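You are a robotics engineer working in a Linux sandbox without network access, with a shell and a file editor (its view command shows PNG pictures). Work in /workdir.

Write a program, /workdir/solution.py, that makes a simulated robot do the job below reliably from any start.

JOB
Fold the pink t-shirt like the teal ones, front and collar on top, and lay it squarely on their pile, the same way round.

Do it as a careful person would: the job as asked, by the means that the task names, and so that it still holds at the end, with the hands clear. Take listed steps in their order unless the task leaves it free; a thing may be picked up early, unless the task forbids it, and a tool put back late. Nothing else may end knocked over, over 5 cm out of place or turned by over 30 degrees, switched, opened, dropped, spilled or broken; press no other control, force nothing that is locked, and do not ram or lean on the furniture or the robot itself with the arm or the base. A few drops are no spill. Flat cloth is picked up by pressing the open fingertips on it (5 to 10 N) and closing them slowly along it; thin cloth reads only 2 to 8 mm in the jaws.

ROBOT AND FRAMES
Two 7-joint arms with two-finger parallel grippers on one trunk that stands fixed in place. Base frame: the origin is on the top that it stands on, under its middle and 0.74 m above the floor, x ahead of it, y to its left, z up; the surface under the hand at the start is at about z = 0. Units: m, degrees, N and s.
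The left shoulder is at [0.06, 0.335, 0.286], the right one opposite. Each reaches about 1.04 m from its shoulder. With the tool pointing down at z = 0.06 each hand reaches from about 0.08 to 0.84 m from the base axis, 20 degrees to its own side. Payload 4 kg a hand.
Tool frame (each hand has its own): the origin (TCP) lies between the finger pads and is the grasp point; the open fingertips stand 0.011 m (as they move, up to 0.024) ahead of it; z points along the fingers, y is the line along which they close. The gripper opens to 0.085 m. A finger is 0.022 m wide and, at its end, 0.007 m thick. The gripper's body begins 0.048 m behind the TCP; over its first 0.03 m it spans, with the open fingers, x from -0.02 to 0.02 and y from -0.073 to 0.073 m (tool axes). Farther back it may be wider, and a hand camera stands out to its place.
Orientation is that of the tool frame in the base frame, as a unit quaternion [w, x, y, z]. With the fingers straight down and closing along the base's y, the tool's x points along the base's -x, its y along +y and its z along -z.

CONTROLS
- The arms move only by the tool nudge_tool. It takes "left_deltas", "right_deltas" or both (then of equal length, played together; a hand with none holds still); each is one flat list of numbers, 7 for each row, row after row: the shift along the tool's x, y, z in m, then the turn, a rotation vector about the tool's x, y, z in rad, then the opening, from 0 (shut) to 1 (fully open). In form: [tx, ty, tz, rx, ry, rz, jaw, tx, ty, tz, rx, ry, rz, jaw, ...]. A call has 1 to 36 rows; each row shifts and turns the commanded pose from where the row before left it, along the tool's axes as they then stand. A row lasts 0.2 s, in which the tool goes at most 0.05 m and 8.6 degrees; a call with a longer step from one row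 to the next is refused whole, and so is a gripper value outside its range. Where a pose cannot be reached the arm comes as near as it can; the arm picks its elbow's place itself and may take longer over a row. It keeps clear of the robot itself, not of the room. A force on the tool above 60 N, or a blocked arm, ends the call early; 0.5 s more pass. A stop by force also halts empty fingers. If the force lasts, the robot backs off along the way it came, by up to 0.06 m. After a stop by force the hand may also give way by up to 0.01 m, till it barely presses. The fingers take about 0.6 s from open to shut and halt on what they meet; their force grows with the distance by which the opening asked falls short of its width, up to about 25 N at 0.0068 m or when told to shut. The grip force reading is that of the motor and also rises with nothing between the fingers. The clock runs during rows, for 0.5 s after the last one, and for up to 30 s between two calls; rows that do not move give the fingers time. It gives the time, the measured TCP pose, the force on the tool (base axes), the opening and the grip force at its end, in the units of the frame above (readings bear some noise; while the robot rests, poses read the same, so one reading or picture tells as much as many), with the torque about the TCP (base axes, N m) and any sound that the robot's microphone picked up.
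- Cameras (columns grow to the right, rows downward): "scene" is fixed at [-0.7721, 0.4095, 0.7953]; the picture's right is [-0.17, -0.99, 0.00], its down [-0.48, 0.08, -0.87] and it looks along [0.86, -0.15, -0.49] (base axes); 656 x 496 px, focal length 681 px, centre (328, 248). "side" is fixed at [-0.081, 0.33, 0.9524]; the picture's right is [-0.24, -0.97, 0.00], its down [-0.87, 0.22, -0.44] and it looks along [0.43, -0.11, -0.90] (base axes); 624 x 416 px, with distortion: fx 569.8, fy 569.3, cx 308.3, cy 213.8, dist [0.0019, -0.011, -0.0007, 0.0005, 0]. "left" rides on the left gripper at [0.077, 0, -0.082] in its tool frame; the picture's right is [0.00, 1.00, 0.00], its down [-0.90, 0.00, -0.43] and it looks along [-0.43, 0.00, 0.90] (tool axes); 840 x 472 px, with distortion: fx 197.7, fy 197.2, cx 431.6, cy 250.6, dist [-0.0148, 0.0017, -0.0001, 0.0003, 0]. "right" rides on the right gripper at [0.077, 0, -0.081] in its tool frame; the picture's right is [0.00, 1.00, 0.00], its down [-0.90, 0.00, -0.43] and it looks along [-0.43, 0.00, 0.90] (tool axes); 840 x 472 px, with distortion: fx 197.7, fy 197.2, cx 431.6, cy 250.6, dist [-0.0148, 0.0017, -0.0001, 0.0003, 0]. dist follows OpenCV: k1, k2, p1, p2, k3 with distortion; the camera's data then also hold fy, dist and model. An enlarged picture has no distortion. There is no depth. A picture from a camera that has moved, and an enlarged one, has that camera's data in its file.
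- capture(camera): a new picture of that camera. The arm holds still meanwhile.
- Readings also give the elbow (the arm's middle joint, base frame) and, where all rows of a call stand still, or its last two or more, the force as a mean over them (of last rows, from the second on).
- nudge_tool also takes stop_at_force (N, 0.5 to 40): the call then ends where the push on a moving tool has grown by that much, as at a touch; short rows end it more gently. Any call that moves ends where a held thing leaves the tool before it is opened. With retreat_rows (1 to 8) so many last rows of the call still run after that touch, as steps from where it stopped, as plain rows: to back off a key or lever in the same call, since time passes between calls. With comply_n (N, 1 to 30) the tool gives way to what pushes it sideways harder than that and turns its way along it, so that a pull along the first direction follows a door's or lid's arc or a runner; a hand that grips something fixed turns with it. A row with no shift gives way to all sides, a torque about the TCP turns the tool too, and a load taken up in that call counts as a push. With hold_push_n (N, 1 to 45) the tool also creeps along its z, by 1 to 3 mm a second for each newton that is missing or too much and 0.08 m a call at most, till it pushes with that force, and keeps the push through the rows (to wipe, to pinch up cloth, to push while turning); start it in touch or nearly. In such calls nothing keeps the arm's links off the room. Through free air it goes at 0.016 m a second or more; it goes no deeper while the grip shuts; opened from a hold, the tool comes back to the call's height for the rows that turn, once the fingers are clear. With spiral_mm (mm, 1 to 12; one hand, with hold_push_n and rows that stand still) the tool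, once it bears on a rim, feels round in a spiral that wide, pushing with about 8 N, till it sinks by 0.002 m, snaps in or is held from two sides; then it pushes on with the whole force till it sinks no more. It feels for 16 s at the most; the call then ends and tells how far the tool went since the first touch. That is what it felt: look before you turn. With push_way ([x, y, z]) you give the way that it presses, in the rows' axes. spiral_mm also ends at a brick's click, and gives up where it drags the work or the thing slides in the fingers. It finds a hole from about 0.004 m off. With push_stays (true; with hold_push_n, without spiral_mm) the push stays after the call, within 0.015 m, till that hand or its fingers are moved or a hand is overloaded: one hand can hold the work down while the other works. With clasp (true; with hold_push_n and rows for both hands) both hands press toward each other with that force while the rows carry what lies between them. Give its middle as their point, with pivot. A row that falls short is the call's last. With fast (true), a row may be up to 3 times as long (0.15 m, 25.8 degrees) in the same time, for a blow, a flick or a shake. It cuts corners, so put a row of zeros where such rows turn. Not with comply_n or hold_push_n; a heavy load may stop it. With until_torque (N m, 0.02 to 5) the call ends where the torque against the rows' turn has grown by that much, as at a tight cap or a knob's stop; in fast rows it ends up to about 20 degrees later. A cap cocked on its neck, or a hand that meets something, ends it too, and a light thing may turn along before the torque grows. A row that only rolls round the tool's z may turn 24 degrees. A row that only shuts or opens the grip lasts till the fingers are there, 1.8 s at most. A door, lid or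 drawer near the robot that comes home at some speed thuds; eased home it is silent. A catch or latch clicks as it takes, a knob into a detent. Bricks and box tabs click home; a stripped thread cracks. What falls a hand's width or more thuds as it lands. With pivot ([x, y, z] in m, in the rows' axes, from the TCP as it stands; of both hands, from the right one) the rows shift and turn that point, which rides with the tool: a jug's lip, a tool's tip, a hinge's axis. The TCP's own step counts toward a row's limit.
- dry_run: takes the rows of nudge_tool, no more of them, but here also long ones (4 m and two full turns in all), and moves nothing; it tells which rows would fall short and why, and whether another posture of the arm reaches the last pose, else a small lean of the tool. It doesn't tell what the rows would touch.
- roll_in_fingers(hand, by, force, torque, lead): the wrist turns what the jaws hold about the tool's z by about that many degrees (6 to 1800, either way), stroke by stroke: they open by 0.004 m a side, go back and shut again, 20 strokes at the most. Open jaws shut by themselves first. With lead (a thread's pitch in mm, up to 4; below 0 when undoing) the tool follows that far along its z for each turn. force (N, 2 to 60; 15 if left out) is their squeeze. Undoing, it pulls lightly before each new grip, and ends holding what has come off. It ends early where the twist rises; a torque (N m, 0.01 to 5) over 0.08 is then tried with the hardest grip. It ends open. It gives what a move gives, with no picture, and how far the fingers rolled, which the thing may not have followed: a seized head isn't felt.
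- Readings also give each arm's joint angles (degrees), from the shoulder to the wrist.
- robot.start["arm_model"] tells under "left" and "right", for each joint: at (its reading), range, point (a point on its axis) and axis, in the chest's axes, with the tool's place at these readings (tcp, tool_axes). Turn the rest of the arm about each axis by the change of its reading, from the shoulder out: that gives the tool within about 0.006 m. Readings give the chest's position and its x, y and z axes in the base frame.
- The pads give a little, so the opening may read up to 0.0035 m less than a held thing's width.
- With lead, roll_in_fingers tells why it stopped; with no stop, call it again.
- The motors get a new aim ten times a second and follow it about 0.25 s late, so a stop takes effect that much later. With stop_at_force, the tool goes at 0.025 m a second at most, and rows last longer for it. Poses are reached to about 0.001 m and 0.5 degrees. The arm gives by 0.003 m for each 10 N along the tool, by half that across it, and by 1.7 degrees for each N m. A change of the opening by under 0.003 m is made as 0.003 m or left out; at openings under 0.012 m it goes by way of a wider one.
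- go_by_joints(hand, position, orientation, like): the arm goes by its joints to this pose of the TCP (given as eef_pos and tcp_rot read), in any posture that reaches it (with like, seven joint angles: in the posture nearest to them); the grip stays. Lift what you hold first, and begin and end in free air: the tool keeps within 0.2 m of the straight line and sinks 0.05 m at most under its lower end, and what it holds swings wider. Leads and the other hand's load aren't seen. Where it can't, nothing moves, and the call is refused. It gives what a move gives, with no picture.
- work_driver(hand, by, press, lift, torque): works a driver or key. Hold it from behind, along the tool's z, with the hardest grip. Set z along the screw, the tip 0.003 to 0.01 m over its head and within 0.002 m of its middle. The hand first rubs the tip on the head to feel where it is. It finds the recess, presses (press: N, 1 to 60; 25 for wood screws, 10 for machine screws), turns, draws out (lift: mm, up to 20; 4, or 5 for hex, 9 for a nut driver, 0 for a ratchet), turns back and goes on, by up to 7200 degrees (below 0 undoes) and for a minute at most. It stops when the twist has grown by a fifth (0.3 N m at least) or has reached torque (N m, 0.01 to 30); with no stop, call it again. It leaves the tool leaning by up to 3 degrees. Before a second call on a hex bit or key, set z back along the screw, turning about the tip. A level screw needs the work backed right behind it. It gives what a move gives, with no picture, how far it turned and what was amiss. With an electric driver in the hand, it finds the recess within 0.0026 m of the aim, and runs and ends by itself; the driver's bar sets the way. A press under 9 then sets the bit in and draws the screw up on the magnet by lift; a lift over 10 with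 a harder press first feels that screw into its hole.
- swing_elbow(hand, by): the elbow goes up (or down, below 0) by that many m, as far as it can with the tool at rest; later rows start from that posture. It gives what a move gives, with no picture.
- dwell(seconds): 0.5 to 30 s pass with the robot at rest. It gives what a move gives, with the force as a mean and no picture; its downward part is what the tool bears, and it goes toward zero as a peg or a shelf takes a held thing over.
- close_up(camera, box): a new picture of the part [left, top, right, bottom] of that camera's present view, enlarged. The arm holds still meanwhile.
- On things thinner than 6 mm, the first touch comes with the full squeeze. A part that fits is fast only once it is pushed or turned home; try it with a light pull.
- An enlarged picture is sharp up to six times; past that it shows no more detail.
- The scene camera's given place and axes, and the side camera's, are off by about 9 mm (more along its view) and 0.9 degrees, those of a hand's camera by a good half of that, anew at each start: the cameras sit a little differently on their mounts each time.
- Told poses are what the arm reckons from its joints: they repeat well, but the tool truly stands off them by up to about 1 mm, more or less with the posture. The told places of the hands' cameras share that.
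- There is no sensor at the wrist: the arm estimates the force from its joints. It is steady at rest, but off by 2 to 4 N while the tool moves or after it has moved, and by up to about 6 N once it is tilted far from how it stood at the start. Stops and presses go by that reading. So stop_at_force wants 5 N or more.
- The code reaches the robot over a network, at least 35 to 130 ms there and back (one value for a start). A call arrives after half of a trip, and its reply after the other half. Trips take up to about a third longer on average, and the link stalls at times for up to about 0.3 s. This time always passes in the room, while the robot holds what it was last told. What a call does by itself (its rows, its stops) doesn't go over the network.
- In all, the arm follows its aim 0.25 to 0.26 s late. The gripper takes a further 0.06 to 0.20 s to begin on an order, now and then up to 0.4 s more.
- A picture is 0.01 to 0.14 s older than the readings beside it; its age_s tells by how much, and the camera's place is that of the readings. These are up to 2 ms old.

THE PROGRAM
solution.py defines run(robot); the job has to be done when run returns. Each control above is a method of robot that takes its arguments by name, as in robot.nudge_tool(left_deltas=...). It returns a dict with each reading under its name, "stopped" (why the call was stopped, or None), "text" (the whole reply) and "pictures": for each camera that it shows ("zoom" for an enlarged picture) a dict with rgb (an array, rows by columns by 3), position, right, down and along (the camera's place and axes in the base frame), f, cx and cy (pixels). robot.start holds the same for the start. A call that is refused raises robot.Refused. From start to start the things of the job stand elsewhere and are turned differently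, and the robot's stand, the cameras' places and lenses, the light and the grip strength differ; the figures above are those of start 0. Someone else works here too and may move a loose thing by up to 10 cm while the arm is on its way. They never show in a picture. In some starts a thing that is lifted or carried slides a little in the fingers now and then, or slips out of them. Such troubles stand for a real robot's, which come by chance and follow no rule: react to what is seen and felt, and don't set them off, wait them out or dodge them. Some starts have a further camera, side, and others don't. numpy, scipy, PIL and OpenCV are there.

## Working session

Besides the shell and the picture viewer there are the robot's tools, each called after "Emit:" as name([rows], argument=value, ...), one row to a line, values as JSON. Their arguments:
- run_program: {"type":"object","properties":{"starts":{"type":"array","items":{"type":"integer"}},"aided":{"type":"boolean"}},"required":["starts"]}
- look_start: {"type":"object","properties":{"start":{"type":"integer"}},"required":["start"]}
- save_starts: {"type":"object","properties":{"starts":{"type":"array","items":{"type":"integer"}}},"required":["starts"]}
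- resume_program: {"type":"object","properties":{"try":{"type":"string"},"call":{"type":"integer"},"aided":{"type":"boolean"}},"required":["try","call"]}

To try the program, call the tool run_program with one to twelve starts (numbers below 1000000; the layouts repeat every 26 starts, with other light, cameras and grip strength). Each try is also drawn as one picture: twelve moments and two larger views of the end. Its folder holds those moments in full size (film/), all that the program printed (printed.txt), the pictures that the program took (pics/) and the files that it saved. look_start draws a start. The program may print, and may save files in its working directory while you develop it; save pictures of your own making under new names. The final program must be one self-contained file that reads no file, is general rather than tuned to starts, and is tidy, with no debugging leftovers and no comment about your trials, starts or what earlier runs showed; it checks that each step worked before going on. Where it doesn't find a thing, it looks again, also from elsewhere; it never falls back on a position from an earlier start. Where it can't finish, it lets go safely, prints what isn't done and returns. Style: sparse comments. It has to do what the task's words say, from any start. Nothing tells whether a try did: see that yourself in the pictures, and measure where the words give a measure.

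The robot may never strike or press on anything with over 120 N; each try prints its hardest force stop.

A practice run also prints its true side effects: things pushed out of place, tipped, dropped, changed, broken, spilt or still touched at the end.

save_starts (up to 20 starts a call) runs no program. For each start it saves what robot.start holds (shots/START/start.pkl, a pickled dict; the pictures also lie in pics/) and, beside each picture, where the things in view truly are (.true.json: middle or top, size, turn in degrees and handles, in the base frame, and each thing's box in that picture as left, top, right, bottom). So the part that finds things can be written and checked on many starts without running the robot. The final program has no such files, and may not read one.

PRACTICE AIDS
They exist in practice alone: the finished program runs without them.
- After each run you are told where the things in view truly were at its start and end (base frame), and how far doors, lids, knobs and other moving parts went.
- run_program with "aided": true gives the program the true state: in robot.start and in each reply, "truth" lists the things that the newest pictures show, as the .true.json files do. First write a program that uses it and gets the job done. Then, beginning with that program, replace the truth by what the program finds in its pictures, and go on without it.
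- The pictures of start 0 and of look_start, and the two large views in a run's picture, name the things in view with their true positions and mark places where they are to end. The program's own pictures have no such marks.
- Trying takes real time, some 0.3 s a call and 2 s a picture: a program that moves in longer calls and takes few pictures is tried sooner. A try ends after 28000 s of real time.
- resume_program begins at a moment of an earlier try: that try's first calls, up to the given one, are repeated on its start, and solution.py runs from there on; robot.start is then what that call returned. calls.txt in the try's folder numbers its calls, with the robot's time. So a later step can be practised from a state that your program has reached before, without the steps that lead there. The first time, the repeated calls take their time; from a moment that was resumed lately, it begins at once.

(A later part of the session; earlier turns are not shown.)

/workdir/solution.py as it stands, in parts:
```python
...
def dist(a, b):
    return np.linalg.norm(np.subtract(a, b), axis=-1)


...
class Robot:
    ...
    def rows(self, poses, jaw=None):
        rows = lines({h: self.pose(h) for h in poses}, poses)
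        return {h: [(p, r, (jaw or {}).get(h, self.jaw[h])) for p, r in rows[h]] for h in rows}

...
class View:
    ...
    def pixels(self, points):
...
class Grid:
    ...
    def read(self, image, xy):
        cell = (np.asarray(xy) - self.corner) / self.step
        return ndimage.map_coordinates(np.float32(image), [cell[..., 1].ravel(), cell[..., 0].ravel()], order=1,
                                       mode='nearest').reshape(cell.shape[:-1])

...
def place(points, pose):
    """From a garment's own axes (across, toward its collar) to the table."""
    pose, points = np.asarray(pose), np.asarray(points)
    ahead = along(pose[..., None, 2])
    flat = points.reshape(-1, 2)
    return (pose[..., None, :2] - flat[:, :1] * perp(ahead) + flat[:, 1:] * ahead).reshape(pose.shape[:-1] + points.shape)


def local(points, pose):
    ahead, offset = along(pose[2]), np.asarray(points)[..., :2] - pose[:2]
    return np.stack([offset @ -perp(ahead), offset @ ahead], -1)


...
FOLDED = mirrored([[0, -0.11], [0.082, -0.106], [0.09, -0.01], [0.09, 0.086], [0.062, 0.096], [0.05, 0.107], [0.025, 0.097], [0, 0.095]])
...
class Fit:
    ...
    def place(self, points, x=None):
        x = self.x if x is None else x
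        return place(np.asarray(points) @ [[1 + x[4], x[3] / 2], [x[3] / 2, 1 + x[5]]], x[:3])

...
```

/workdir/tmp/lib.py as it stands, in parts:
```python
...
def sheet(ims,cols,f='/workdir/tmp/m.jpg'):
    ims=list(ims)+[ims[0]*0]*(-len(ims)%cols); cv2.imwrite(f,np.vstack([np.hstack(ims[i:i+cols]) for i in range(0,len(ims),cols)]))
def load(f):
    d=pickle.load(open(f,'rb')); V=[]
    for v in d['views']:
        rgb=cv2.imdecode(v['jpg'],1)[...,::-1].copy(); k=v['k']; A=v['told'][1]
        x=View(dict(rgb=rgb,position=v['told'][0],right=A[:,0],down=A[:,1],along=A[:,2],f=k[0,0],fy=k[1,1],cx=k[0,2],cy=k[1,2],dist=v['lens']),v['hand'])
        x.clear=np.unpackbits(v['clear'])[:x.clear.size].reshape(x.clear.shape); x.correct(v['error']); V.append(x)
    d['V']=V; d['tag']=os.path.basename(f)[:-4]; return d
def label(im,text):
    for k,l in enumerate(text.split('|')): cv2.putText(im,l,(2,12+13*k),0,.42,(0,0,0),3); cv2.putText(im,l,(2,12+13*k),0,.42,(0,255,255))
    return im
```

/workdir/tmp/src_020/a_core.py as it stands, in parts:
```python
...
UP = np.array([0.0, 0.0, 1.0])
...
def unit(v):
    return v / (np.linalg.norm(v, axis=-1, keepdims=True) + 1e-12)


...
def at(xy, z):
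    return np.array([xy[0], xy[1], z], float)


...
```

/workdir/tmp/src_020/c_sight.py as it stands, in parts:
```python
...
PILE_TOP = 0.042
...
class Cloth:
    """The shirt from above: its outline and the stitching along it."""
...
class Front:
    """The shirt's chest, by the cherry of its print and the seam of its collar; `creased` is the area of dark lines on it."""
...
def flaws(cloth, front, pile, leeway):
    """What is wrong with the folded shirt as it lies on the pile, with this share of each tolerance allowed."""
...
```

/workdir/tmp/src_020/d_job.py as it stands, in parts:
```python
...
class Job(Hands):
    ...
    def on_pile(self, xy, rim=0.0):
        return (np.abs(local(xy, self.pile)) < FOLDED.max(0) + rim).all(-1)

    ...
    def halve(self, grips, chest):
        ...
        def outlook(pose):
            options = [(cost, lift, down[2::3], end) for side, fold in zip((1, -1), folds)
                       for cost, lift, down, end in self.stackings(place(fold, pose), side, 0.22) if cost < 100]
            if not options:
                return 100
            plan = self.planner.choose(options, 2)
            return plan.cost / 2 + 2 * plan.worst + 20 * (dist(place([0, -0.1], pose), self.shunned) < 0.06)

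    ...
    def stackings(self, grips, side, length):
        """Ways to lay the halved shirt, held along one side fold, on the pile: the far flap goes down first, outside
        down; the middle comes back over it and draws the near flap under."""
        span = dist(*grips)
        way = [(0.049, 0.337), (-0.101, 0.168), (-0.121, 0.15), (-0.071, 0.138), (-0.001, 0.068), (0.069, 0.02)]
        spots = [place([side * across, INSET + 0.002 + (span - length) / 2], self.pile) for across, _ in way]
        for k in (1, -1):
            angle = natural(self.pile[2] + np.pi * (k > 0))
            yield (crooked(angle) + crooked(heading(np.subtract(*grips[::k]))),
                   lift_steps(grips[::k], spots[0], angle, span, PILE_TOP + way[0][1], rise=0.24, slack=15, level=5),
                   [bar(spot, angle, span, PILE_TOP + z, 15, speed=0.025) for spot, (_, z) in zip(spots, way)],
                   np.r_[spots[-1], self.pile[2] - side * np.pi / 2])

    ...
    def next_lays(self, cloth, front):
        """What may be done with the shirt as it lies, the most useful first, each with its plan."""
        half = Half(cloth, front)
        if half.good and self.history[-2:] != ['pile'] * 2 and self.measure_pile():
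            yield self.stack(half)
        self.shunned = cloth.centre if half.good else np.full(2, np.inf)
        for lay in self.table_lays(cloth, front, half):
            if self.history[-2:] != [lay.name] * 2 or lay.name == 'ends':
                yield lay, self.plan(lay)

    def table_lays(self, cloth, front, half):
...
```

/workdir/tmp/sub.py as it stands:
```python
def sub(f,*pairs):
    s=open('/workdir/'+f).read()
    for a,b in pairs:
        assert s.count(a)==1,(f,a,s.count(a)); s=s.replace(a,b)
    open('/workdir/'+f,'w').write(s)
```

Emit:
run_program(starts=[220,221,222,225,226,229,243,209,210,213,214,215])

```text
start 220: the program ran to its end; ended at 275 s after 100 calls; force stops 0; side effects: none; picture: runs/021_start220/film.png
truly, at the start (base frame, m): pink t-shirt middle [0.177, 0.084, 0.028], its own corners (two of the hem, then the upper outer ends) [[0.114, 0.101, 0.002], [0.144, 0.014, 0.002], [0.175, -0.013, 0.001], [0.131, 0.165, 0.001]], the middle of its top edge [0.277, 0.065, 0.002], 21% lying open
truly, at the end (base frame, m): pink t-shirt middle [0.256, -0.307, 0.053], its own corners (two of the hem, then the upper outer ends) [[0.363, -0.278, 0.043], [0.345, -0.323, 0.043], [0.272, -0.26, 0.042], [0.288, -0.353, 0.052]], the middle of its top edge [0.371, -0.313, 0.052], 27% lying open; folded teal t-shirt middle [0.263, -0.307, 0.031], turned -92.0 degrees; folded teal t-shirt middle [0.273, -0.306, 0.01], turned -95.0 degrees
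truly, parts that move: pink mailer right inner wall turns from 90 (shut) to 0 (open) degrees: 0 at the start, 0 to 0 on the way, 0 at the end; pink mailer right front ear turns from 90 (shut) to 0 (open) degrees: -0 at the start, -0 to -0 on the way, -0 at the end; pink mailer right wall top turns from 90 (shut) to 0 (open) degrees: 0 at the start, 0 to 0 on the way, 0 at the end; pink mailer right outer wall turns from 90 (shut) to 0 (open) degrees: -0 at the start, -0 to -0 on the way, -0 at the end
done late ['ends', 'hem', 'half'] 2667

start 221: the program ran to its end; ended at 281 s after 87 calls; force stops 0; side effects: none; picture: runs/021_start221/film.png
truly, at the start (base frame, m): pink t-shirt middle [0.274, -0.031, 0.028], its own corners (two of the hem, then the upper outer ends) [[0.339, -0.039, 0.002], [0.298, 0.043, 0.002], [0.264, 0.065, 0.001], [0.33, -0.106, 0.001]], the middle of its top edge [0.172, -0.025, 0.002], 20% lying open; folded teal t-shirt middle [0.3, 0.326, 0.031], turned 76.0 degrees; folded teal t-shirt middle [0.29, 0.326, 0.01], turned 73.0 degrees
truly, at the end (base frame, m): pink t-shirt middle [0.292, -0.171, 0.005], its own corners (two of the hem, then the upper outer ends) [[0.054, -0.165, 0.015], [0.268, -0.378, 0.011], [0.502, -0.239, 0.01], [0.235, 0.064, 0.011]], the middle of its top edge [0.435, -0.043, 0.002], 87% lying open
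done late ['ends', 'side', 'hem', 'half', 'ends', 'hem'] 2190

start 222: the program ran to its end; ended at 265 s after 97 calls; force stops 0; side effects: none; picture: runs/021_start222/film.png
truly, at the start (base frame, m): pink t-shirt middle [0.226, -0.008, 0.028], its own corners (two of the hem, then the upper outer ends) [[0.282, -0.041, 0.002], [0.276, 0.051, 0.002], [0.253, 0.085, 0.001], [0.248, -0.098, 0.001]], the middle of its top edge [0.134, 0.037, 0.002], 20% lying open; folded teal t-shirt middle [0.296, 0.271, 0.031], turned 104.0 degrees; folded teal t-shirt middle [0.286, 0.259, 0.01], turned 101.0 degrees
truly, at the end (base frame, m): pink t-shirt middle [0.304, 0.271, 0.053], its own corners (two of the hem, then the upper outer ends) [[0.215, 0.262, 0.043], [0.223, 0.284, 0.048], [0.29, 0.215, 0.051], [0.262, 0.314, 0.042]], the middle of its top edge [0.189, 0.244, 0.043], 27% lying open; folded teal t-shirt middle [0.296, 0.271, 0.031], turned 104.0 degrees; folded teal t-shirt middle [0.286, 0.259, 0.01], turned 101.0 degrees
truly, parts that move: pink mailer right inner wall turns from 90 (shut) to 0 (open) degrees: 0 at the start, 0 to 0 on the way, 0 at the end
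done late ['ends', 'hem', 'half'] 2779

start 225: the program ran to its end; ended at 278 s after 98 calls; force stops 0; side effects: none; picture: runs/021_start225/film.png
truly, at the start (base frame, m): pink t-shirt middle [0.277, -0.004, 0.028], its own corners (two of the hem, then the upper outer ends) [[0.337, -0.031, 0.002], [0.321, 0.06, 0.002], [0.294, 0.091, 0.001], [0.31, -0.092, 0.001]], the middle of its top edge [0.181, 0.03, 0.002], 20% lying open; folded teal t-shirt middle [0.339, 0.327, 0.031], turned 107.0 degrees; folded teal t-shirt middle [0.33, 0.316, 0.01], turned 104.0 degrees
truly, at the end (base frame, m): pink t-shirt middle [0.35, 0.334, 0.053], its own corners (two of the hem, then the upper outer ends) [[0.254, 0.3, 0.043], [0.269, 0.362, 0.056], [0.336, 0.284, 0.052], [0.32, 0.376, 0.042]], the middle of its top edge [0.242, 0.296, 0.047], 27% lying open; folded teal t-shirt middle [0.339, 0.327, 0.031], turned 107.0 degrees; folded teal t-shirt middle [0.33, 0.316, 0.01], turned 104.0 degrees
truly, parts that move: pink mailer right inner wall turns from 90 (shut) to 0 (open) degrees: 0 at the start, 0 to 0 on the way, 0 at the end
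done late ['ends', 'hem', 'half'] 2723

start 226: the program ran to its end; ended at 264 s after 97 calls; force stops 0; side effects: none; picture: runs/021_start226/film.png
truly, at the start (base frame, m): pink t-shirt middle [0.24, 0.249, 0.028], its own corners (two of the hem, then the upper outer ends) [[0.175, 0.258, 0.002], [0.214, 0.176, 0.002], [0.248, 0.153, 0.001], [0.185, 0.325, 0.001]], the middle of its top edge [0.341, 0.241, 0.002], 21% lying open; folded teal t-shirt middle [0.255, -0.118, 0.031], turned -110.0 degrees; folded teal t-shirt middle [0.264, -0.115, 0.01], turned -113.0 degrees
truly, at the end (base frame, m): pink t-shirt middle [0.249, -0.115, 0.054], its own corners (two of the hem, then the upper outer ends) [[0.367, -0.13, 0.043], [0.328, -0.147, 0.043], [0.276, -0.071, 0.042], [0.257, -0.151, 0.055]], the middle of its top edge [0.351, -0.157, 0.047], 27% lying open; folded teal t-shirt middle [0.255, -0.118, 0.031], turned -110.0 degrees; folded teal t-shirt middle [0.264, -0.115, 0.01], turned -113.0 degrees
truly, parts that move: pink mailer right inner wall turns from 90 (shut) to 0 (open) degrees: 0 at the start, 0 to 0 on the way, 0 at the end; pink mailer right wall top turns from 90 (shut) to 0 (open) degrees: 0 at the start, 0 to 0 on the way, 0 at the end; pink mailer right outer wall turns from 90 (shut) to 0 (open) degrees: -0 at the start, -0 to -0 on the way, -0 at the end; pink mailer right front ear turns from 90 (shut) to 0 (open) degrees: -0 at the start, -0 to -0 on the way, -0 at the end; pink mailer right back ear turns from 90 (shut) to 0 (open) degrees: 0 at the start, 0 to 0 on the way, 0 at the end
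done late ['ends', 'hem', 'half'] 2679

start 229: the program ran to its end; ended at 252 s after 98 calls; force stops 0; side effects: none; picture: runs/021_start229/film.png
truly, at the start (base frame, m): pink t-shirt middle [0.24, -0.059, 0.028], its own corners (two of the hem, then the upper outer ends) [[0.303, -0.076, 0.002], [0.274, 0.011, 0.002], [0.243, 0.038, 0.001], [0.285, -0.141, 0.001]], the middle of its top edge [0.14, -0.04, 0.002], 21% lying open
truly, at the end (base frame, m): pink t-shirt middle [0.325, 0.374, 0.053], its own corners (two of the hem, then the upper outer ends) [[0.233, 0.301, 0.043], [0.236, 0.356, 0.043], [0.325, 0.335, 0.043], [0.274, 0.395, 0.053]], the middle of its top edge [0.224, 0.327, 0.051], 28% lying open; folded teal t-shirt middle [0.319, 0.365, 0.031], turned 115.0 degrees; folded teal t-shirt middle [0.312, 0.358, 0.01], turned 112.0 degrees
truly, parts that move: pink mailer right inner wall turns from 90 (shut) to 0 (open) degrees: 0 at the start, 0 to 0 on the way, 0 at the end
done late ['ends', 'hem', 'half'] 2455

start 243: the program ran to its end; ended at 265 s after 98 calls; force stops 0; side effects: none; picture: runs/021_start243/film.png
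truly, at the start (base frame, m): pink t-shirt middle [0.317, -0.294, 0.028], its own corners (two of the hem, then the upper outer ends) [[0.379, -0.314, 0.002], [0.354, -0.226, 0.002], [0.324, -0.197, 0.001], [0.358, -0.377, 0.001]], the middle of its top edge [0.218, -0.269, 0.002], 21% lying open; folded teal t-shirt middle [0.238, 0.083, 0.031], turned 66.0 degrees; folded teal t-shirt middle [0.229, 0.078, 0.01], turned 64.0 degrees
truly, at the end (base frame, m): pink t-shirt middle [0.251, 0.075, 0.052], its own corners (two of the hem, then the upper outer ends) [[0.165, 0.095, 0.043], [0.198, 0.146, 0.046], [0.201, 0.051, 0.051], [0.244, 0.122, 0.043]], the middle of its top edge [0.146, 0.121, 0.046], 29% lying open; folded teal t-shirt middle [0.238, 0.083, 0.031], turned 66.0 degrees; folded teal t-shirt middle [0.229, 0.078, 0.01], turned 64.0 degrees
done late ['ends', 'hem', 'half'] 2692

start 209: the program ran to its end; ended at 286 s after 99 calls; force stops 0; side effects: none; picture: runs/021_start209/film.png
truly, at the start (base frame, m): pink t-shirt middle [0.205, -0.03, 0.028], its own corners (two of the hem, then the upper outer ends) [[0.27, -0.031, 0.002], [0.221, 0.046, 0.002], [0.184, 0.065, 0.001], [0.268, -0.098, 0.001]], the middle of its top edge [0.103, -0.034, 0.002], 20% lying open
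truly, at the end (base frame, m): pink t-shirt middle [0.301, 0.299, 0.054], its own corners (two of the hem, then the upper outer ends) [[0.194, 0.273, 0.043], [0.207, 0.296, 0.043], [0.277, 0.265, 0.042], [0.27, 0.342, 0.053]], the middle of its top edge [0.188, 0.304, 0.051], 27% lying open; folded teal t-shirt middle [0.295, 0.294, 0.031], turned 89.0 degrees; folded teal t-shirt middle [0.285, 0.292, 0.01], turned 87.0 degrees
done late ['ends', 'hem', 'half'] 2740

start 210: the program ran to its end; ended at 245 s after 98 calls; force stops 0; side effects: none; picture: runs/021_start210/film.png
truly, at the start (base frame, m): pink t-shirt middle [0.282, -0.033, 0.028], its own corners (two of the hem, then the upper outer ends) [[0.346, -0.049, 0.002], [0.314, 0.038, 0.002], [0.283, 0.064, 0.001], [0.329, -0.114, 0.001]], the middle of its top edge [0.181, -0.015, 0.002], 20% lying open; folded teal t-shirt middle [0.284, 0.344, 0.031], turned 84.0 degrees; folded teal t-shirt middle [0.274, 0.347, 0.01], turned 82.0 degrees
truly, at the end (base frame, m): pink t-shirt middle [0.295, 0.347, 0.053], its own corners (two of the hem, then the upper outer ends) [[0.182, 0.332, 0.043], [0.22, 0.366, 0.043], [0.273, 0.307, 0.043], [0.27, 0.4, 0.053]], the middle of its top edge [0.181, 0.356, 0.05], 28% lying open; folded teal t-shirt middle [0.284, 0.344, 0.031], turned 84.0 degrees; folded teal t-shirt middle [0.274, 0.347, 0.01], turned 82.0 degrees
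done late ['ends', 'hem', 'half'] 2419

start 213: the program ran to its end; ended at 272 s after 97 calls; force stops 0; side effects: none; picture: runs/021_start213/film.png
truly, at the start (base frame, m): pink t-shirt middle [0.259, -0.121, 0.028], its own corners (two of the hem, then the upper outer ends) [[0.324, -0.128, 0.002], [0.282, -0.047, 0.002], [0.248, -0.025, 0.001], [0.316, -0.195, 0.001]], the middle of its top edge [0.157, -0.116, 0.002], 20% lying open
truly, at the end (base frame, m): pink t-shirt middle [0.291, 0.332, 0.053], its own corners (two of the hem, then the upper outer ends) [[0.2, 0.338, 0.046], [0.195, 0.348, 0.043], [0.268, 0.29, 0.051], [0.277, 0.383, 0.042]], the middle of its top edge [0.177, 0.324, 0.046], 28% lying open; folded teal t-shirt middle [0.277, 0.331, 0.031], turned 88.0 degrees; folded teal t-shirt middle [0.267, 0.329, 0.01], turned 86.0 degrees
truly, parts that move: pink mailer right inner wall turns from 90 (shut) to 0 (open) degrees: 0 at the start, 0 to 0 on the way, 0 at the end
done late ['ends', 'hem', 'half'] 2726

start 214: the program ran to its end; ended at 262 s after 99 calls; force stops 0; side effects: none; picture: runs/021_start214/film.png
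truly, at the start (base frame, m): pink t-shirt middle [0.249, -0.205, 0.028], its own corners (two of the hem, then the upper outer ends) [[0.307, -0.235, 0.002], [0.296, -0.144, 0.002], [0.272, -0.111, 0.001], [0.276, -0.294, 0.001]], the middle of its top edge [0.155, -0.165, 0.002], 20% lying open; folded teal t-shirt middle [0.237, 0.098, 0.031], turned 76.0 degrees; folded teal t-shirt middle [0.228, 0.098, 0.01], turned 74.0 degrees
truly, at the end (base frame, m): pink t-shirt middle [0.26, 0.098, 0.053], its own corners (two of the hem, then the upper outer ends) [[0.188, 0.115, 0.043], [0.172, 0.146, 0.043], [0.208, 0.086, 0.051], [0.267, 0.158, 0.042]], the middle of its top edge [0.139, 0.104, 0.043], 28% lying open; folded teal t-shirt middle [0.237, 0.098, 0.031], turned 76.0 degrees; folded teal t-shirt middle [0.228, 0.098, 0.01], turned 74.0 degrees
done late ['ends', 'hem', 'half'] 2567

start 215: the program ran to its end; ended at 267 s after 97 calls; force stops 0; side effects: none; picture: runs/021_start215/film.png
truly, at the start (base frame, m): pink t-shirt middle [0.21, -0.01, 0.028], its own corners (two of the hem, then the upper outer ends) [[0.271, -0.034, 0.002], [0.251, 0.056, 0.002], [0.224, 0.086, 0.001], [0.246, -0.096, 0.001]], the middle of its top edge [0.113, 0.02, 0.002], 20% lying open
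truly, at the end (base frame, m): pink t-shirt middle [0.3, 0.414, 0.055], its own corners (two of the hem, then the upper outer ends) [[0.214, 0.394, 0.044], [0.24, 0.391, 0.044], [0.27, 0.369, 0.043], [0.258, 0.455, 0.051]], the middle of its top edge [0.178, 0.386, 0.043], 30% lying open; folded teal t-shirt middle [0.283, 0.405, 0.031], turned 96.0 degrees; folded teal t-shirt middle [0.271, 0.396, 0.01], turned 94.0 degrees
done late ['ends', 'hem', 'half'] 2485
```

```bash
cd /workdir; cp tmp/final_020.py solution.py; cat > tmp/far.py <<'EOF'
exec(open('/workdir/tmp/lib.py').read())
run=sys.argv[1]; names=sys.argv[2]; rows=[]
def panel(d,z,pick):
    l=np.dstack(np.meshgrid(np.linspace(-0.15,0.0,115),np.linspace(0.15,-0.15,230)))*[d['side'],1]; xy=place(l,d['pile']); im=np.zeros((230,115,3),np.uint8)
    V=sorted(d['V'],key=lambda v:local(v.eye,d['pile'])[1])
    for v,sl in zip(V,(slice(115,230),slice(0,115))):
        u,w=v.pixels(np.dstack([xy,xy[...,0]*0+z])); im[sl]=cv2.remap(v.rgb[...,::-1].copy(),u,w,1)[sl]
    P=(FOLDED*[1,-1]+0.15)*230/0.3; cv2.polylines(im,[np.int32(P)],True,(0,255,255)); return im
for D in sorted(glob.glob(f'/workdir/runs/{run}_start*')):
    fs=sorted(glob.glob(D+'/far_*.pkl'))
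    if not fs: continue
    row=[]
    for n in list(names)+['last']:
        f=[x for x in fs[:-1] if x[-5]==n] if n!='last' else fs[-1:]
        row.append(label(panel(load(f[0]),0.05,0),D[-3:]+' '+f[0][-6:-4]) if f else np.zeros((230,115,3),np.uint8))
    d=load(sorted(glob.glob(D+'/k*.pkl'))[-1]); side=load(fs[-1])['side']
    l=np.dstack(np.meshgrid(np.linspace(-0.15,0.12,207),np.linspace(0.15,-0.15,230)))*[side,1]; xy=place(l,d['pile'])
    v=min(d['V'],key=lambda v:dist(v.eye[:2],d['pile'][:2])); u,w=v.pixels(np.dstack([xy,xy[...,0]*0+0.056])); im=cv2.remap(v.rgb[...,::-1].copy(),u,w,1)
    cv2.polylines(im,[np.int32((FOLDED*[1,-1]+0.15)*230/0.3)],True,(0,255,255)); rows.append(np.hstack(row+[im]))
sheet(rows,2)
EOF
python3 tmp/far.py 021 ABCDFG
```

```text
(no output)
```

View /workdir/tmp/m.jpg

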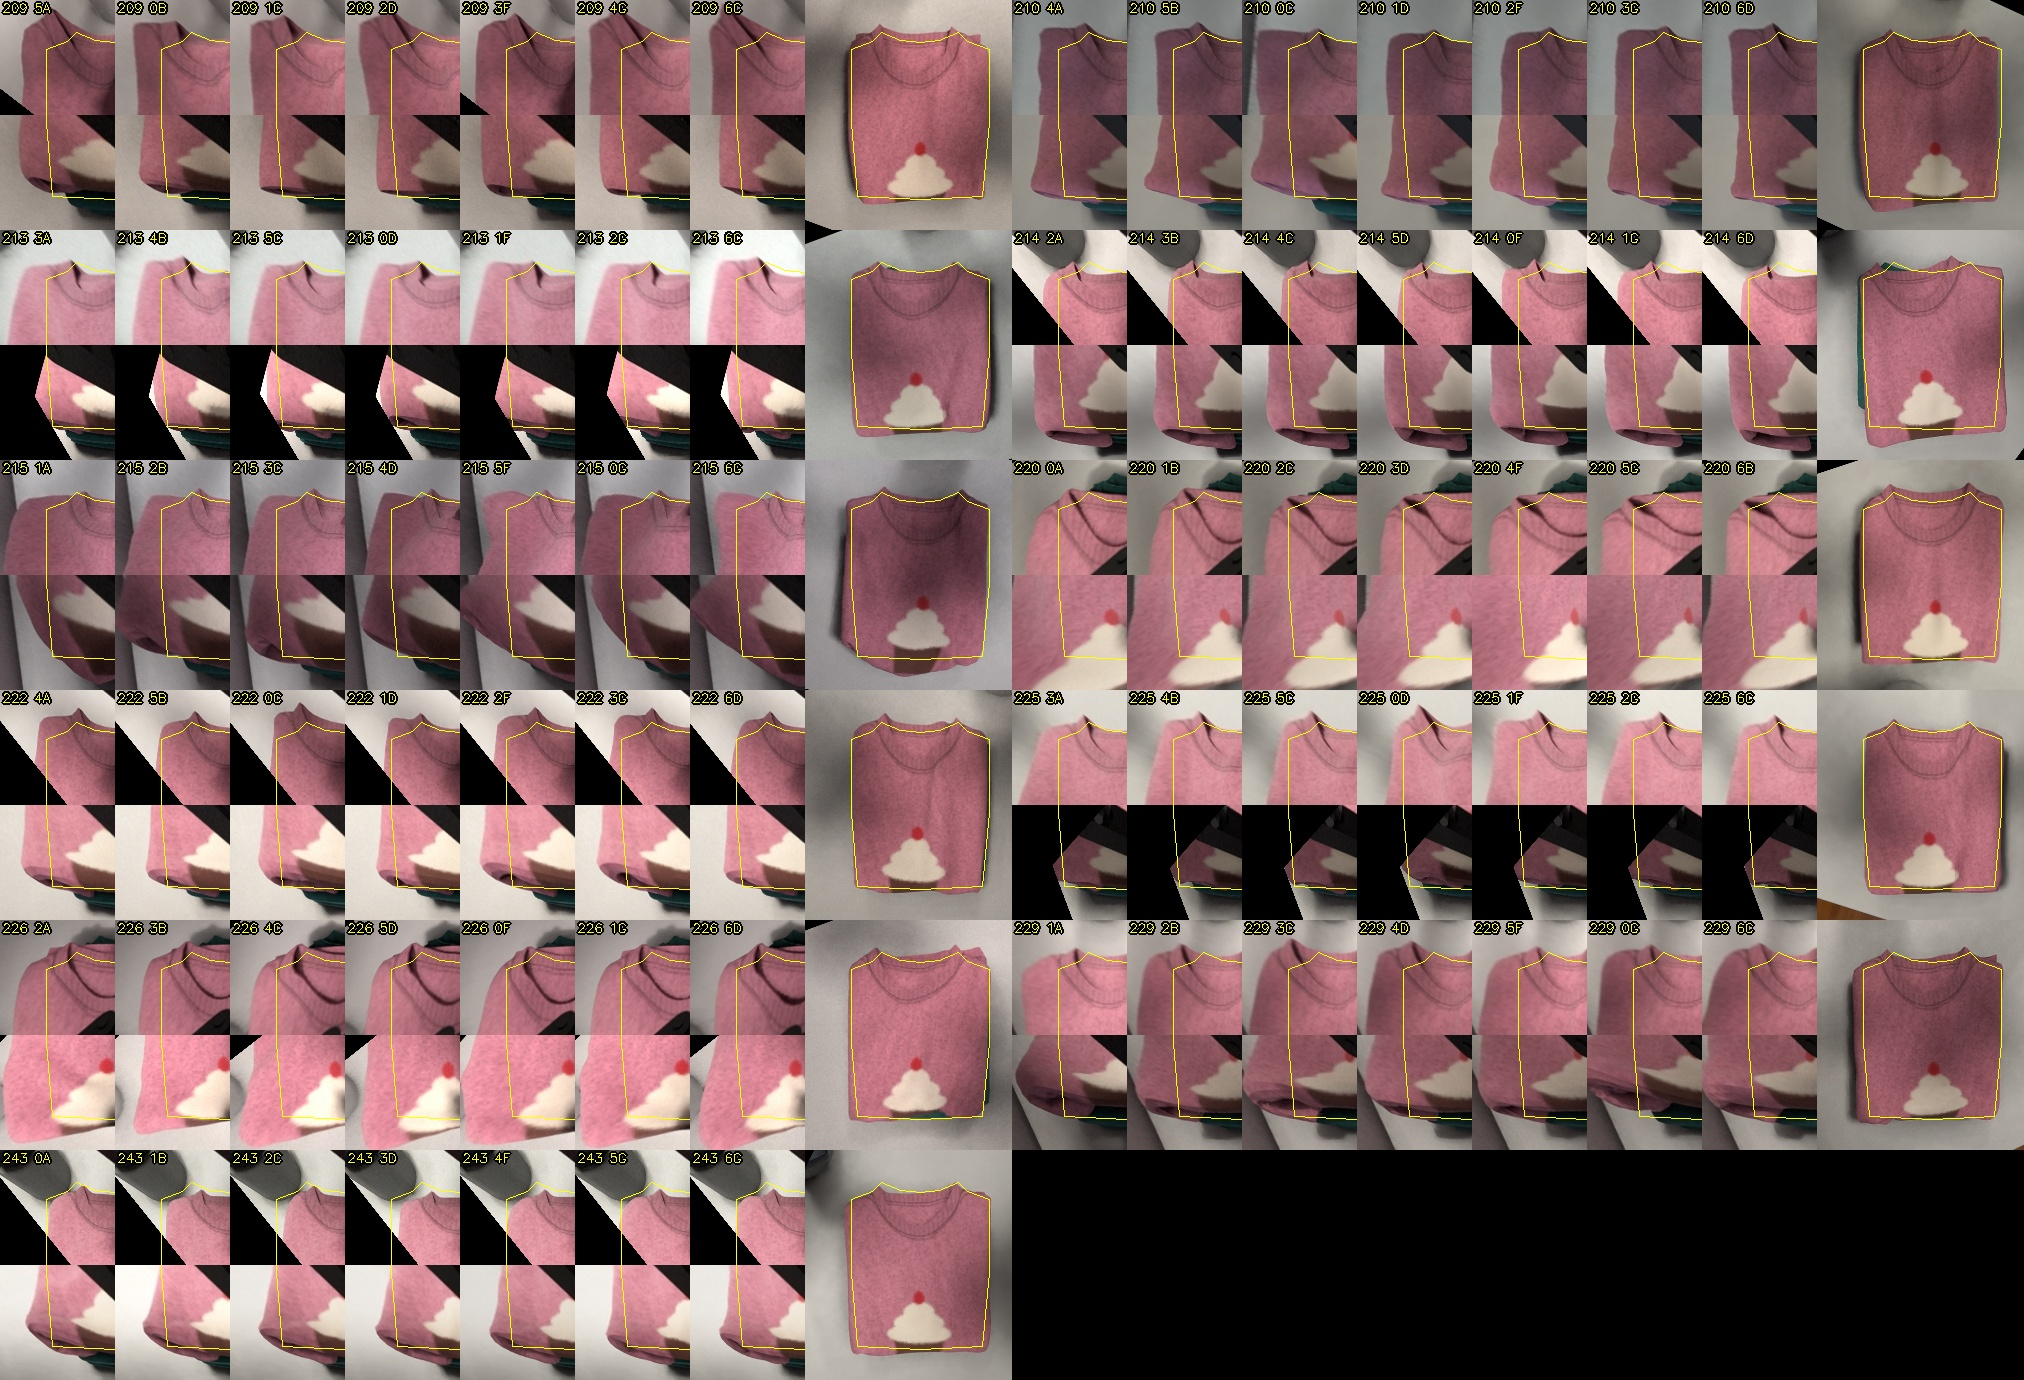

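```bash
cd /workdir; cat > tmp/far2.py <<'EOF'
exec(open('/workdir/tmp/lib.py').read())
run=sys.argv[1]; names=sys.argv[2]; rows=[]
for D in sorted(glob.glob(f'/workdir/runs/{run}_start*')):
    fs=sorted(glob.glob(D+'/far_*.pkl'))
    if not fs: continue
    d=load(sorted(glob.glob(D+'/k*.pkl'))[-1]); side=load(fs[-1])['side']
    c=Cloth(d['V'],d['pile'][:2],d['edges'],PILE_TOP+0.012); fr=Front(c); cells=local(c.cells,d['pile'])*[side,1]; lo,hi=cells.min(0),cells.max(0)
    worst=next(t for t in np.arange(0,9,0.02) if not flaws(c,fr,d['pile'],t))
    print(D[-3:],fs[-1][-5],'size',(hi-lo).round(3),'far edge',[round(cells[np.abs(cells[:,1]-y)<0.005,0].min()*1000) for y in (0.07,0,-0.05,-0.09)],'near',round(hi[0]*1000),'y',lo[1].round(3),hi[1].round(3),'gap',round(1000*dist(cells,lo).min()),'fill',round(c.area/(hi-lo).prod(),2),round(worst,2),flaws(c,fr,d['pile'],worst-0.021))
    row=[]
    for n in names:
        f=[x for x in fs[:-1] if x[-5]==n]
        if not f: row.append(np.zeros((150,300,3),np.uint8)); continue
        e=load(f[0]); v=min(e['V'],key=lambda v:local(v.eye,e['pile'])[1]); aim=at(place([-0.06*side,-0.095],e['pile']),0.05)
        z=unit(aim-v.eye); x=unit(np.cross(z,UP)); y=np.cross(z,x); a,b=np.meshgrid(np.linspace(-0.5,0.5,300)*side,np.linspace(-0.25,0.25,150))
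        u,w=v.pixels(v.eye+z+a[...,None]*x+b[...,None]*y); im=cv2.remap(v.rgb[...,::-1].copy(),u,w,cv2.INTER_CUBIC)
        row.append(label(np.uint8(np.clip(im*(130/np.percentile(im,60)),0,255)),D[-3:]+' '+f[0][-6:-4]))
    rows.append(np.hstack(row))
sheet(rows,1)
EOF
python3 tmp/far2.py 021 ABCDFG; grep -h ' path ' runs/021_start*/log.txt | awk '$5>2 {print $3,$4,$5}'; grep -h 'SHORT\|STOP\|NOROUTE' runs/021_start*/log.txt | cut -c1-120 | sort | uniq -c | head -20
```

```text
209 C size [0.182 0.228] far edge [-94, -94, -94, -86] near 86 y -0.114 0.114 gap 18 fill 0.93 0.6 ['its collar is not in the middle of the collar end']
210 D size [0.179 0.233] far edge [-92, -93, -93, -89] near 86 y -0.124 0.109 gap 14 fill 0.92 0.46 ['its collar is not in the middle of the collar end']
213 C size [0.183 0.224] far edge [-89, -90, -89, -87] near 93 y -0.119 0.105 gap 10 fill 0.93 0.4 ['its edges are off those of the pile', 'it is not square', 'its collar is not in the middle of the collar end']
214 D size [0.184 0.241] far edge [-89, -88, -87, -84] near 95 y -0.132 0.109 gap 11 fill 0.9 1.02 ['its collar is not in the middle of the collar end']
215 G size [0.192 0.238] far edge [-95, -97, -103, -103] near 88 y -0.128 0.11 gap 33 fill 0.89 0.64 ['it is not square']
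220 B size [0.187 0.235] far edge [-92, -94, -93, -92] near 92 y -0.116 0.119 gap 7 fill 0.92 0.68 ['its collar is not in the middle of the collar end']
222 D size [0.174 0.232] far edge [-87, -87, -87, -85] near 86 y -0.117 0.115 gap 13 fill 0.93 0.64 ['it is not the size of the others']
225 C size [0.181 0.225] far edge [-85, -87, -88, -88] near 93 y -0.117 0.108 gap 11 fill 0.93 0.44 ['its collar is not in the middle of the collar end']
226 D size [0.185 0.229] far edge [-92, -92, -93, -92] near 91 y -0.114 0.115 gap 7 fill 0.92 0.46 ['its collar is not in the middle of the collar end']
229 C size [0.194 0.226] far edge [-104, -103, -100, -100] near 90 y -0.116 0.11 gap 10 fill 0.92 0.5 ['its collar is not in the middle of the collar end']
243 G size [0.188 0.219] far edge [-96, -93, -93, -91] near 92 y -0.118 0.101 gap 11 fill 0.92 0.56 ['its edges are off those of the pile']
C 8.958 4.062
C 8.958 4.062
```

View /workdir/tmp/m.jpg

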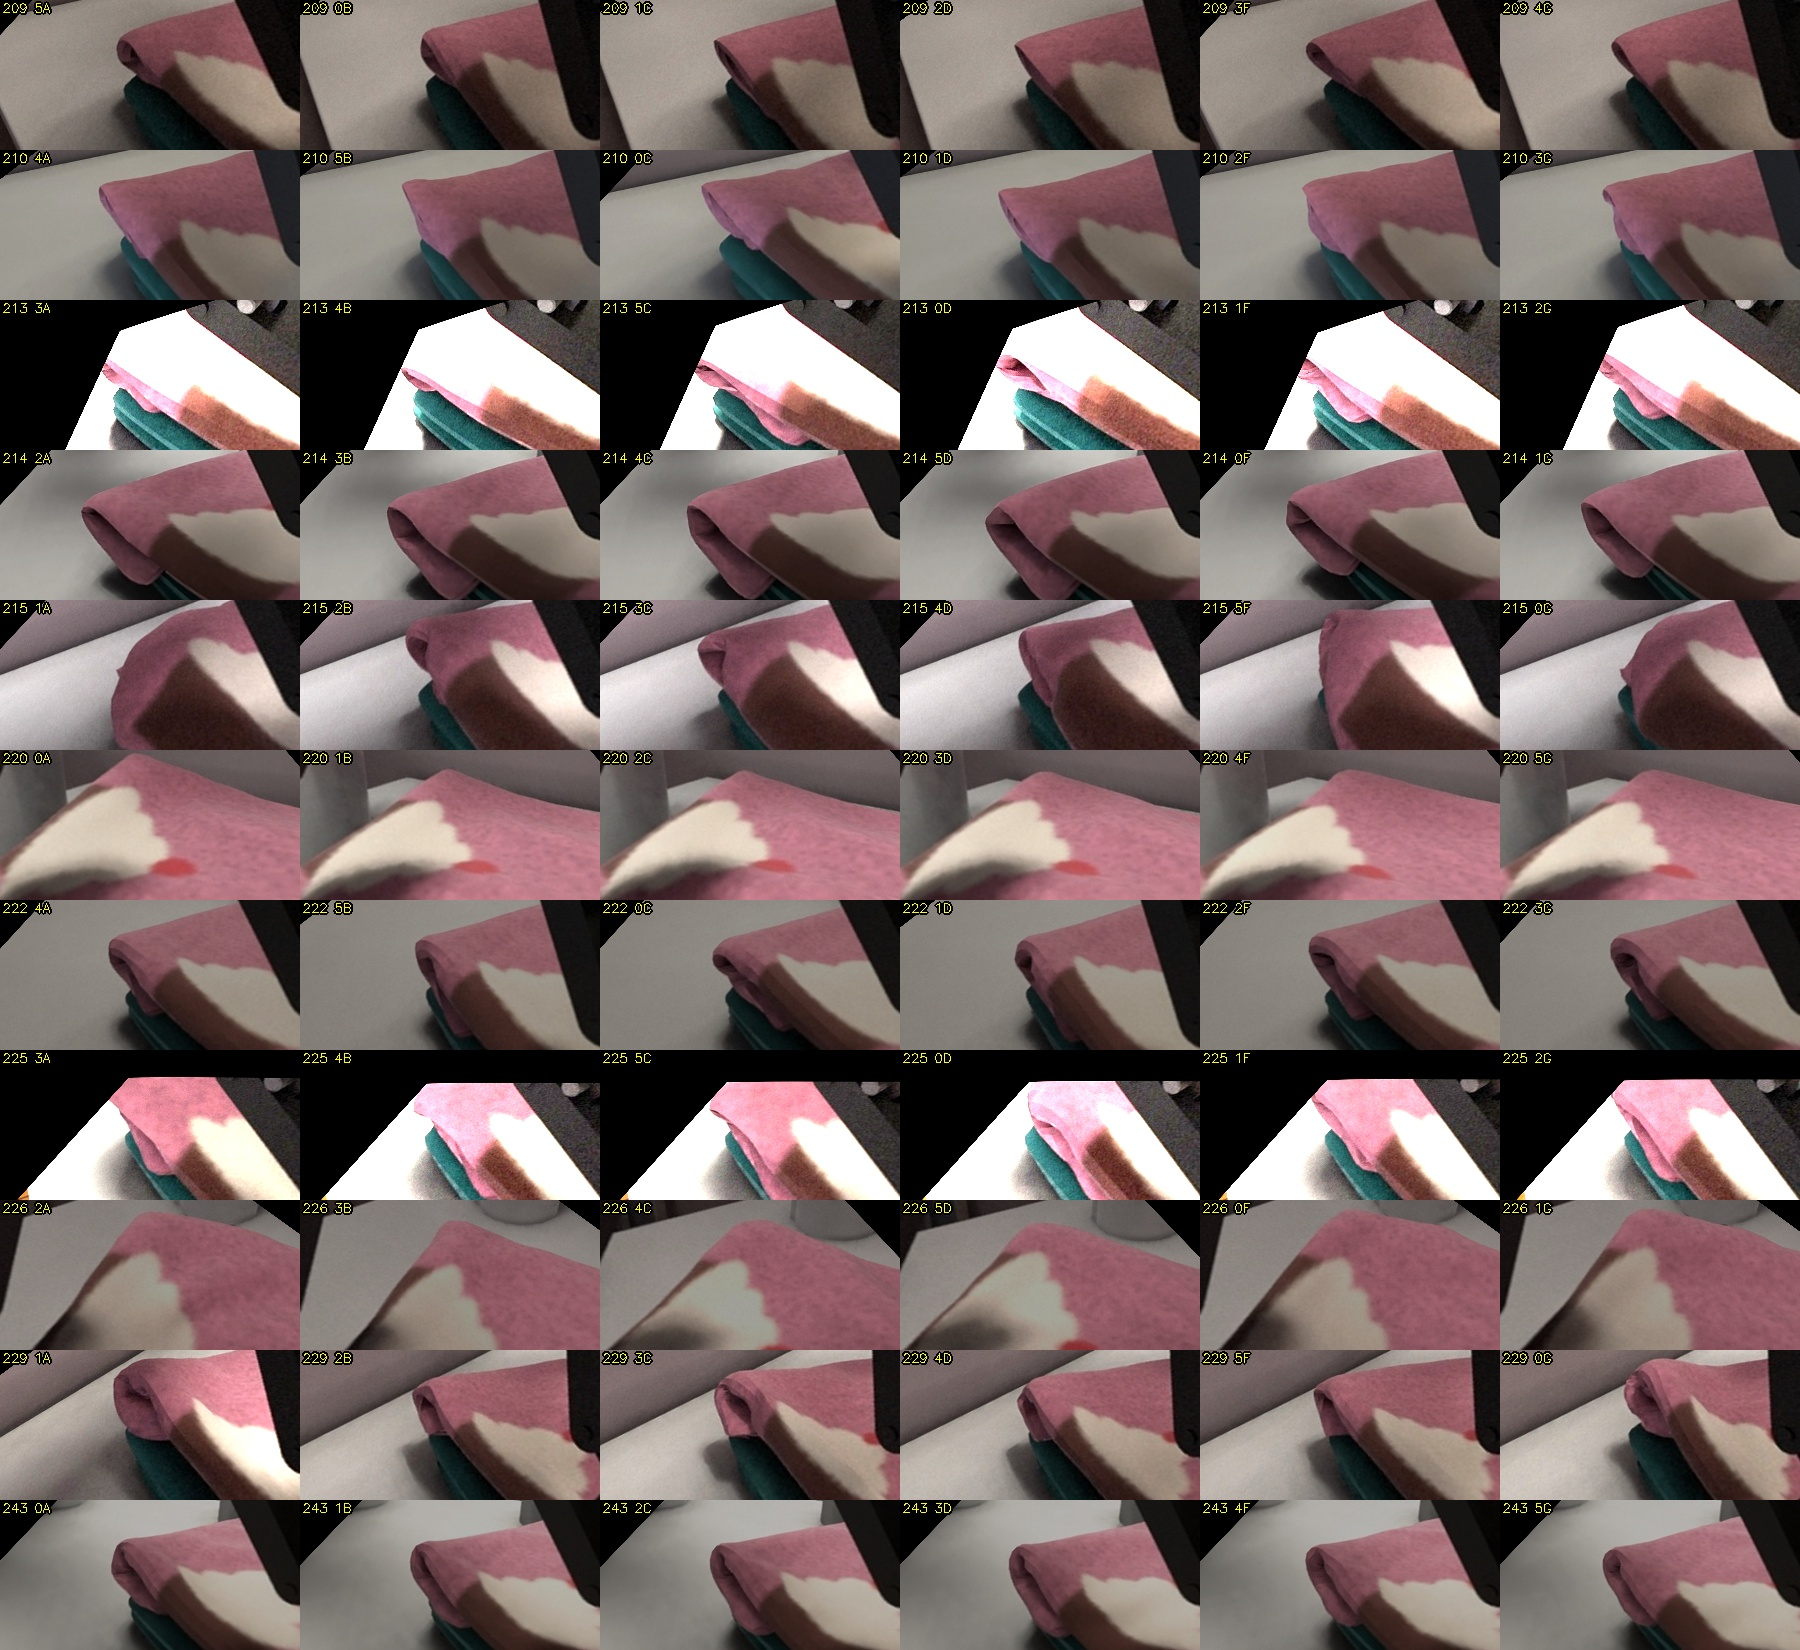

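```bash
cd /workdir; cat > tmp/e2.py <<'EOF'
import sys; sys.path.insert(0,'/workdir/tmp')
from sub import sub
sub('src/d_job.py',
("""the far flap goes down first, outside
        down; the middle comes back over it and draws the near flap under.\"\"\"""","""the far flap goes down first, outside
        down, and is drawn flat; the middle comes back over it and draws the near flap under.\"\"\""""),
("""        way = [(0.049, 0.337), (-0.101, 0.168), (-0.121, 0.15), (-0.071, 0.138), (-0.001, 0.068), (0.069, 0.02)]
""","""        way = [(0.07, 0.337), (-0.015, 0.227), (-0.1, 0.165), (-0.167, 0.15), (-0.075, 0.138), (-0.001, 0.068), (0.069, 0.02)]
"""),
("down[2::3]","down[3::3]"),
("""        for lay in self.table_lays(cloth, front, half):
""","""        lays = self.table_lays(cloth, front, half)
        if not cloth.floor:  # a pinch at the pile's rim may shove it
            lays = sorted(lays, key=lambda lay: self.on_pile(lay.grips, 0.02).any())
        for lay in lays:
"""))
EOF
python3 tmp/e2.py; cat src/[a-d]_*.py x_exp.py > solution.py; bash mock/all.sh; cp tmp/final_020.py solution.py
```

```text
0 robot 183 real 16 ends:22/2.9 hem:20/0.0 half:12/0.0 pile:13/0.2 (result None |)
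2 robot 170 real 17 ends:9/0.0 hem:10/0.1 half:8/0.0 pile:10/0.3 (result None |)
4 robot 172 real 16 ends:9/0.0 hem:9/0.1 half:8/0.0 pile:8/0.0 (result None |)
6 robot 178 real 19 ends:21/0.8 hem:33/1.0 half:15/0.0 pile:15/2.2 (result None |)
8 robot 184 real 22 ends:22/3.3 hem:38/0.2 half:13/0.0 pile:8/1.1 (result None |)
10 robot 236 real 34 ends:14/0.1 hem:26/0.1 half:13/0.0 (option pile 18.161) half:19/1.0 pile:13/1.2 (result None |)
12 robot 171 real 18 ends:16/0.5 hem:9/0.0 half:9/0.0 pile:9/0.6 (result None |)
14 robot 182 real 18 ends:11/0.0 hem:19/0.1 half:9/0.1 pile:12/0.5 (result None |)
16 robot 181 real 19 ends:14/0.8 hem:21/0.7 half:7/0.0 pile:7/0.1 (result None |)
18 robot 173 real 18 ends:20/2.1 hem:23/0.0 half:12/0.2 pile:10/2.9 (result None |)
20 robot 188 real 23 ends:18/0.3 hem:26/0.0 half:10/0.0 pile:8/0.0 (result None |)
22 robot 172 real 16 ends:17/0.0 hem:32/0.0 half:15/0.2 pile:7/0.6 (result None |)
24 robot 179 real 16 ends:9/0.0 hem:16/0.1 half:7/0.0 pile:8/0.0 (result None |)
1 robot 171 real 17 ends:11/0.0 hem:27/1.1 half:12/0.0 pile:10/0.1 (result None |)
3 robot 172 real 16 ends:19/0.1 hem:30/0.2 half:13/0.0 pile:7/0.1 (result None |)
5 robot 182 real 17 ends:9/0.0 hem:12/0.1 half:7/0.0 pile:11/0.0 (result None |)
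7 robot 177 real 17 ends:10/0.0 hem:11/1.7 half:7/0.0 pile:11/0.8 (result None |)
9 robot 171 real 18 ends:20/0.0 hem:33/0.1 half:12/0.3 pile:8/0.7 (result None |)
11 robot 181 real 15 ends:21/0.1 hem:43/0.0 half:9/0.0 pile:7/0.0 (result None |)
13 robot 180 real 18 ends:9/0.0 hem:12/0.1 half:7/0.0 pile:9/0.0 (result None |)
15 robot 176 real 19 ends:20/0.0 hem:37/0.0 half:12/0.1 pile:5/0.0 (result None |)
17 robot 170 real 19 ends:9/0.0 hem:12/0.1 half:8/0.0 pile:6/0.2 (result None |)
19 robot 177 real 16 ends:10/0.1 hem:13/0.1 half:7/0.0 pile:8/0.1 (result None |)
21 robot 173 real 16 ends:9/0.0 hem:10/0.1 half:7/0.0 pile:6/0.5 (result None |)
23 robot 169 real 16 ends:9/0.0 hem:11/0.1 half:7/0.0 pile:8/0.2 (result None |)
25 robot 185 real 20 ends:16/0.8 hem:14/0.1 half:9/0.0 pile:13/1.2 (result None |)
```

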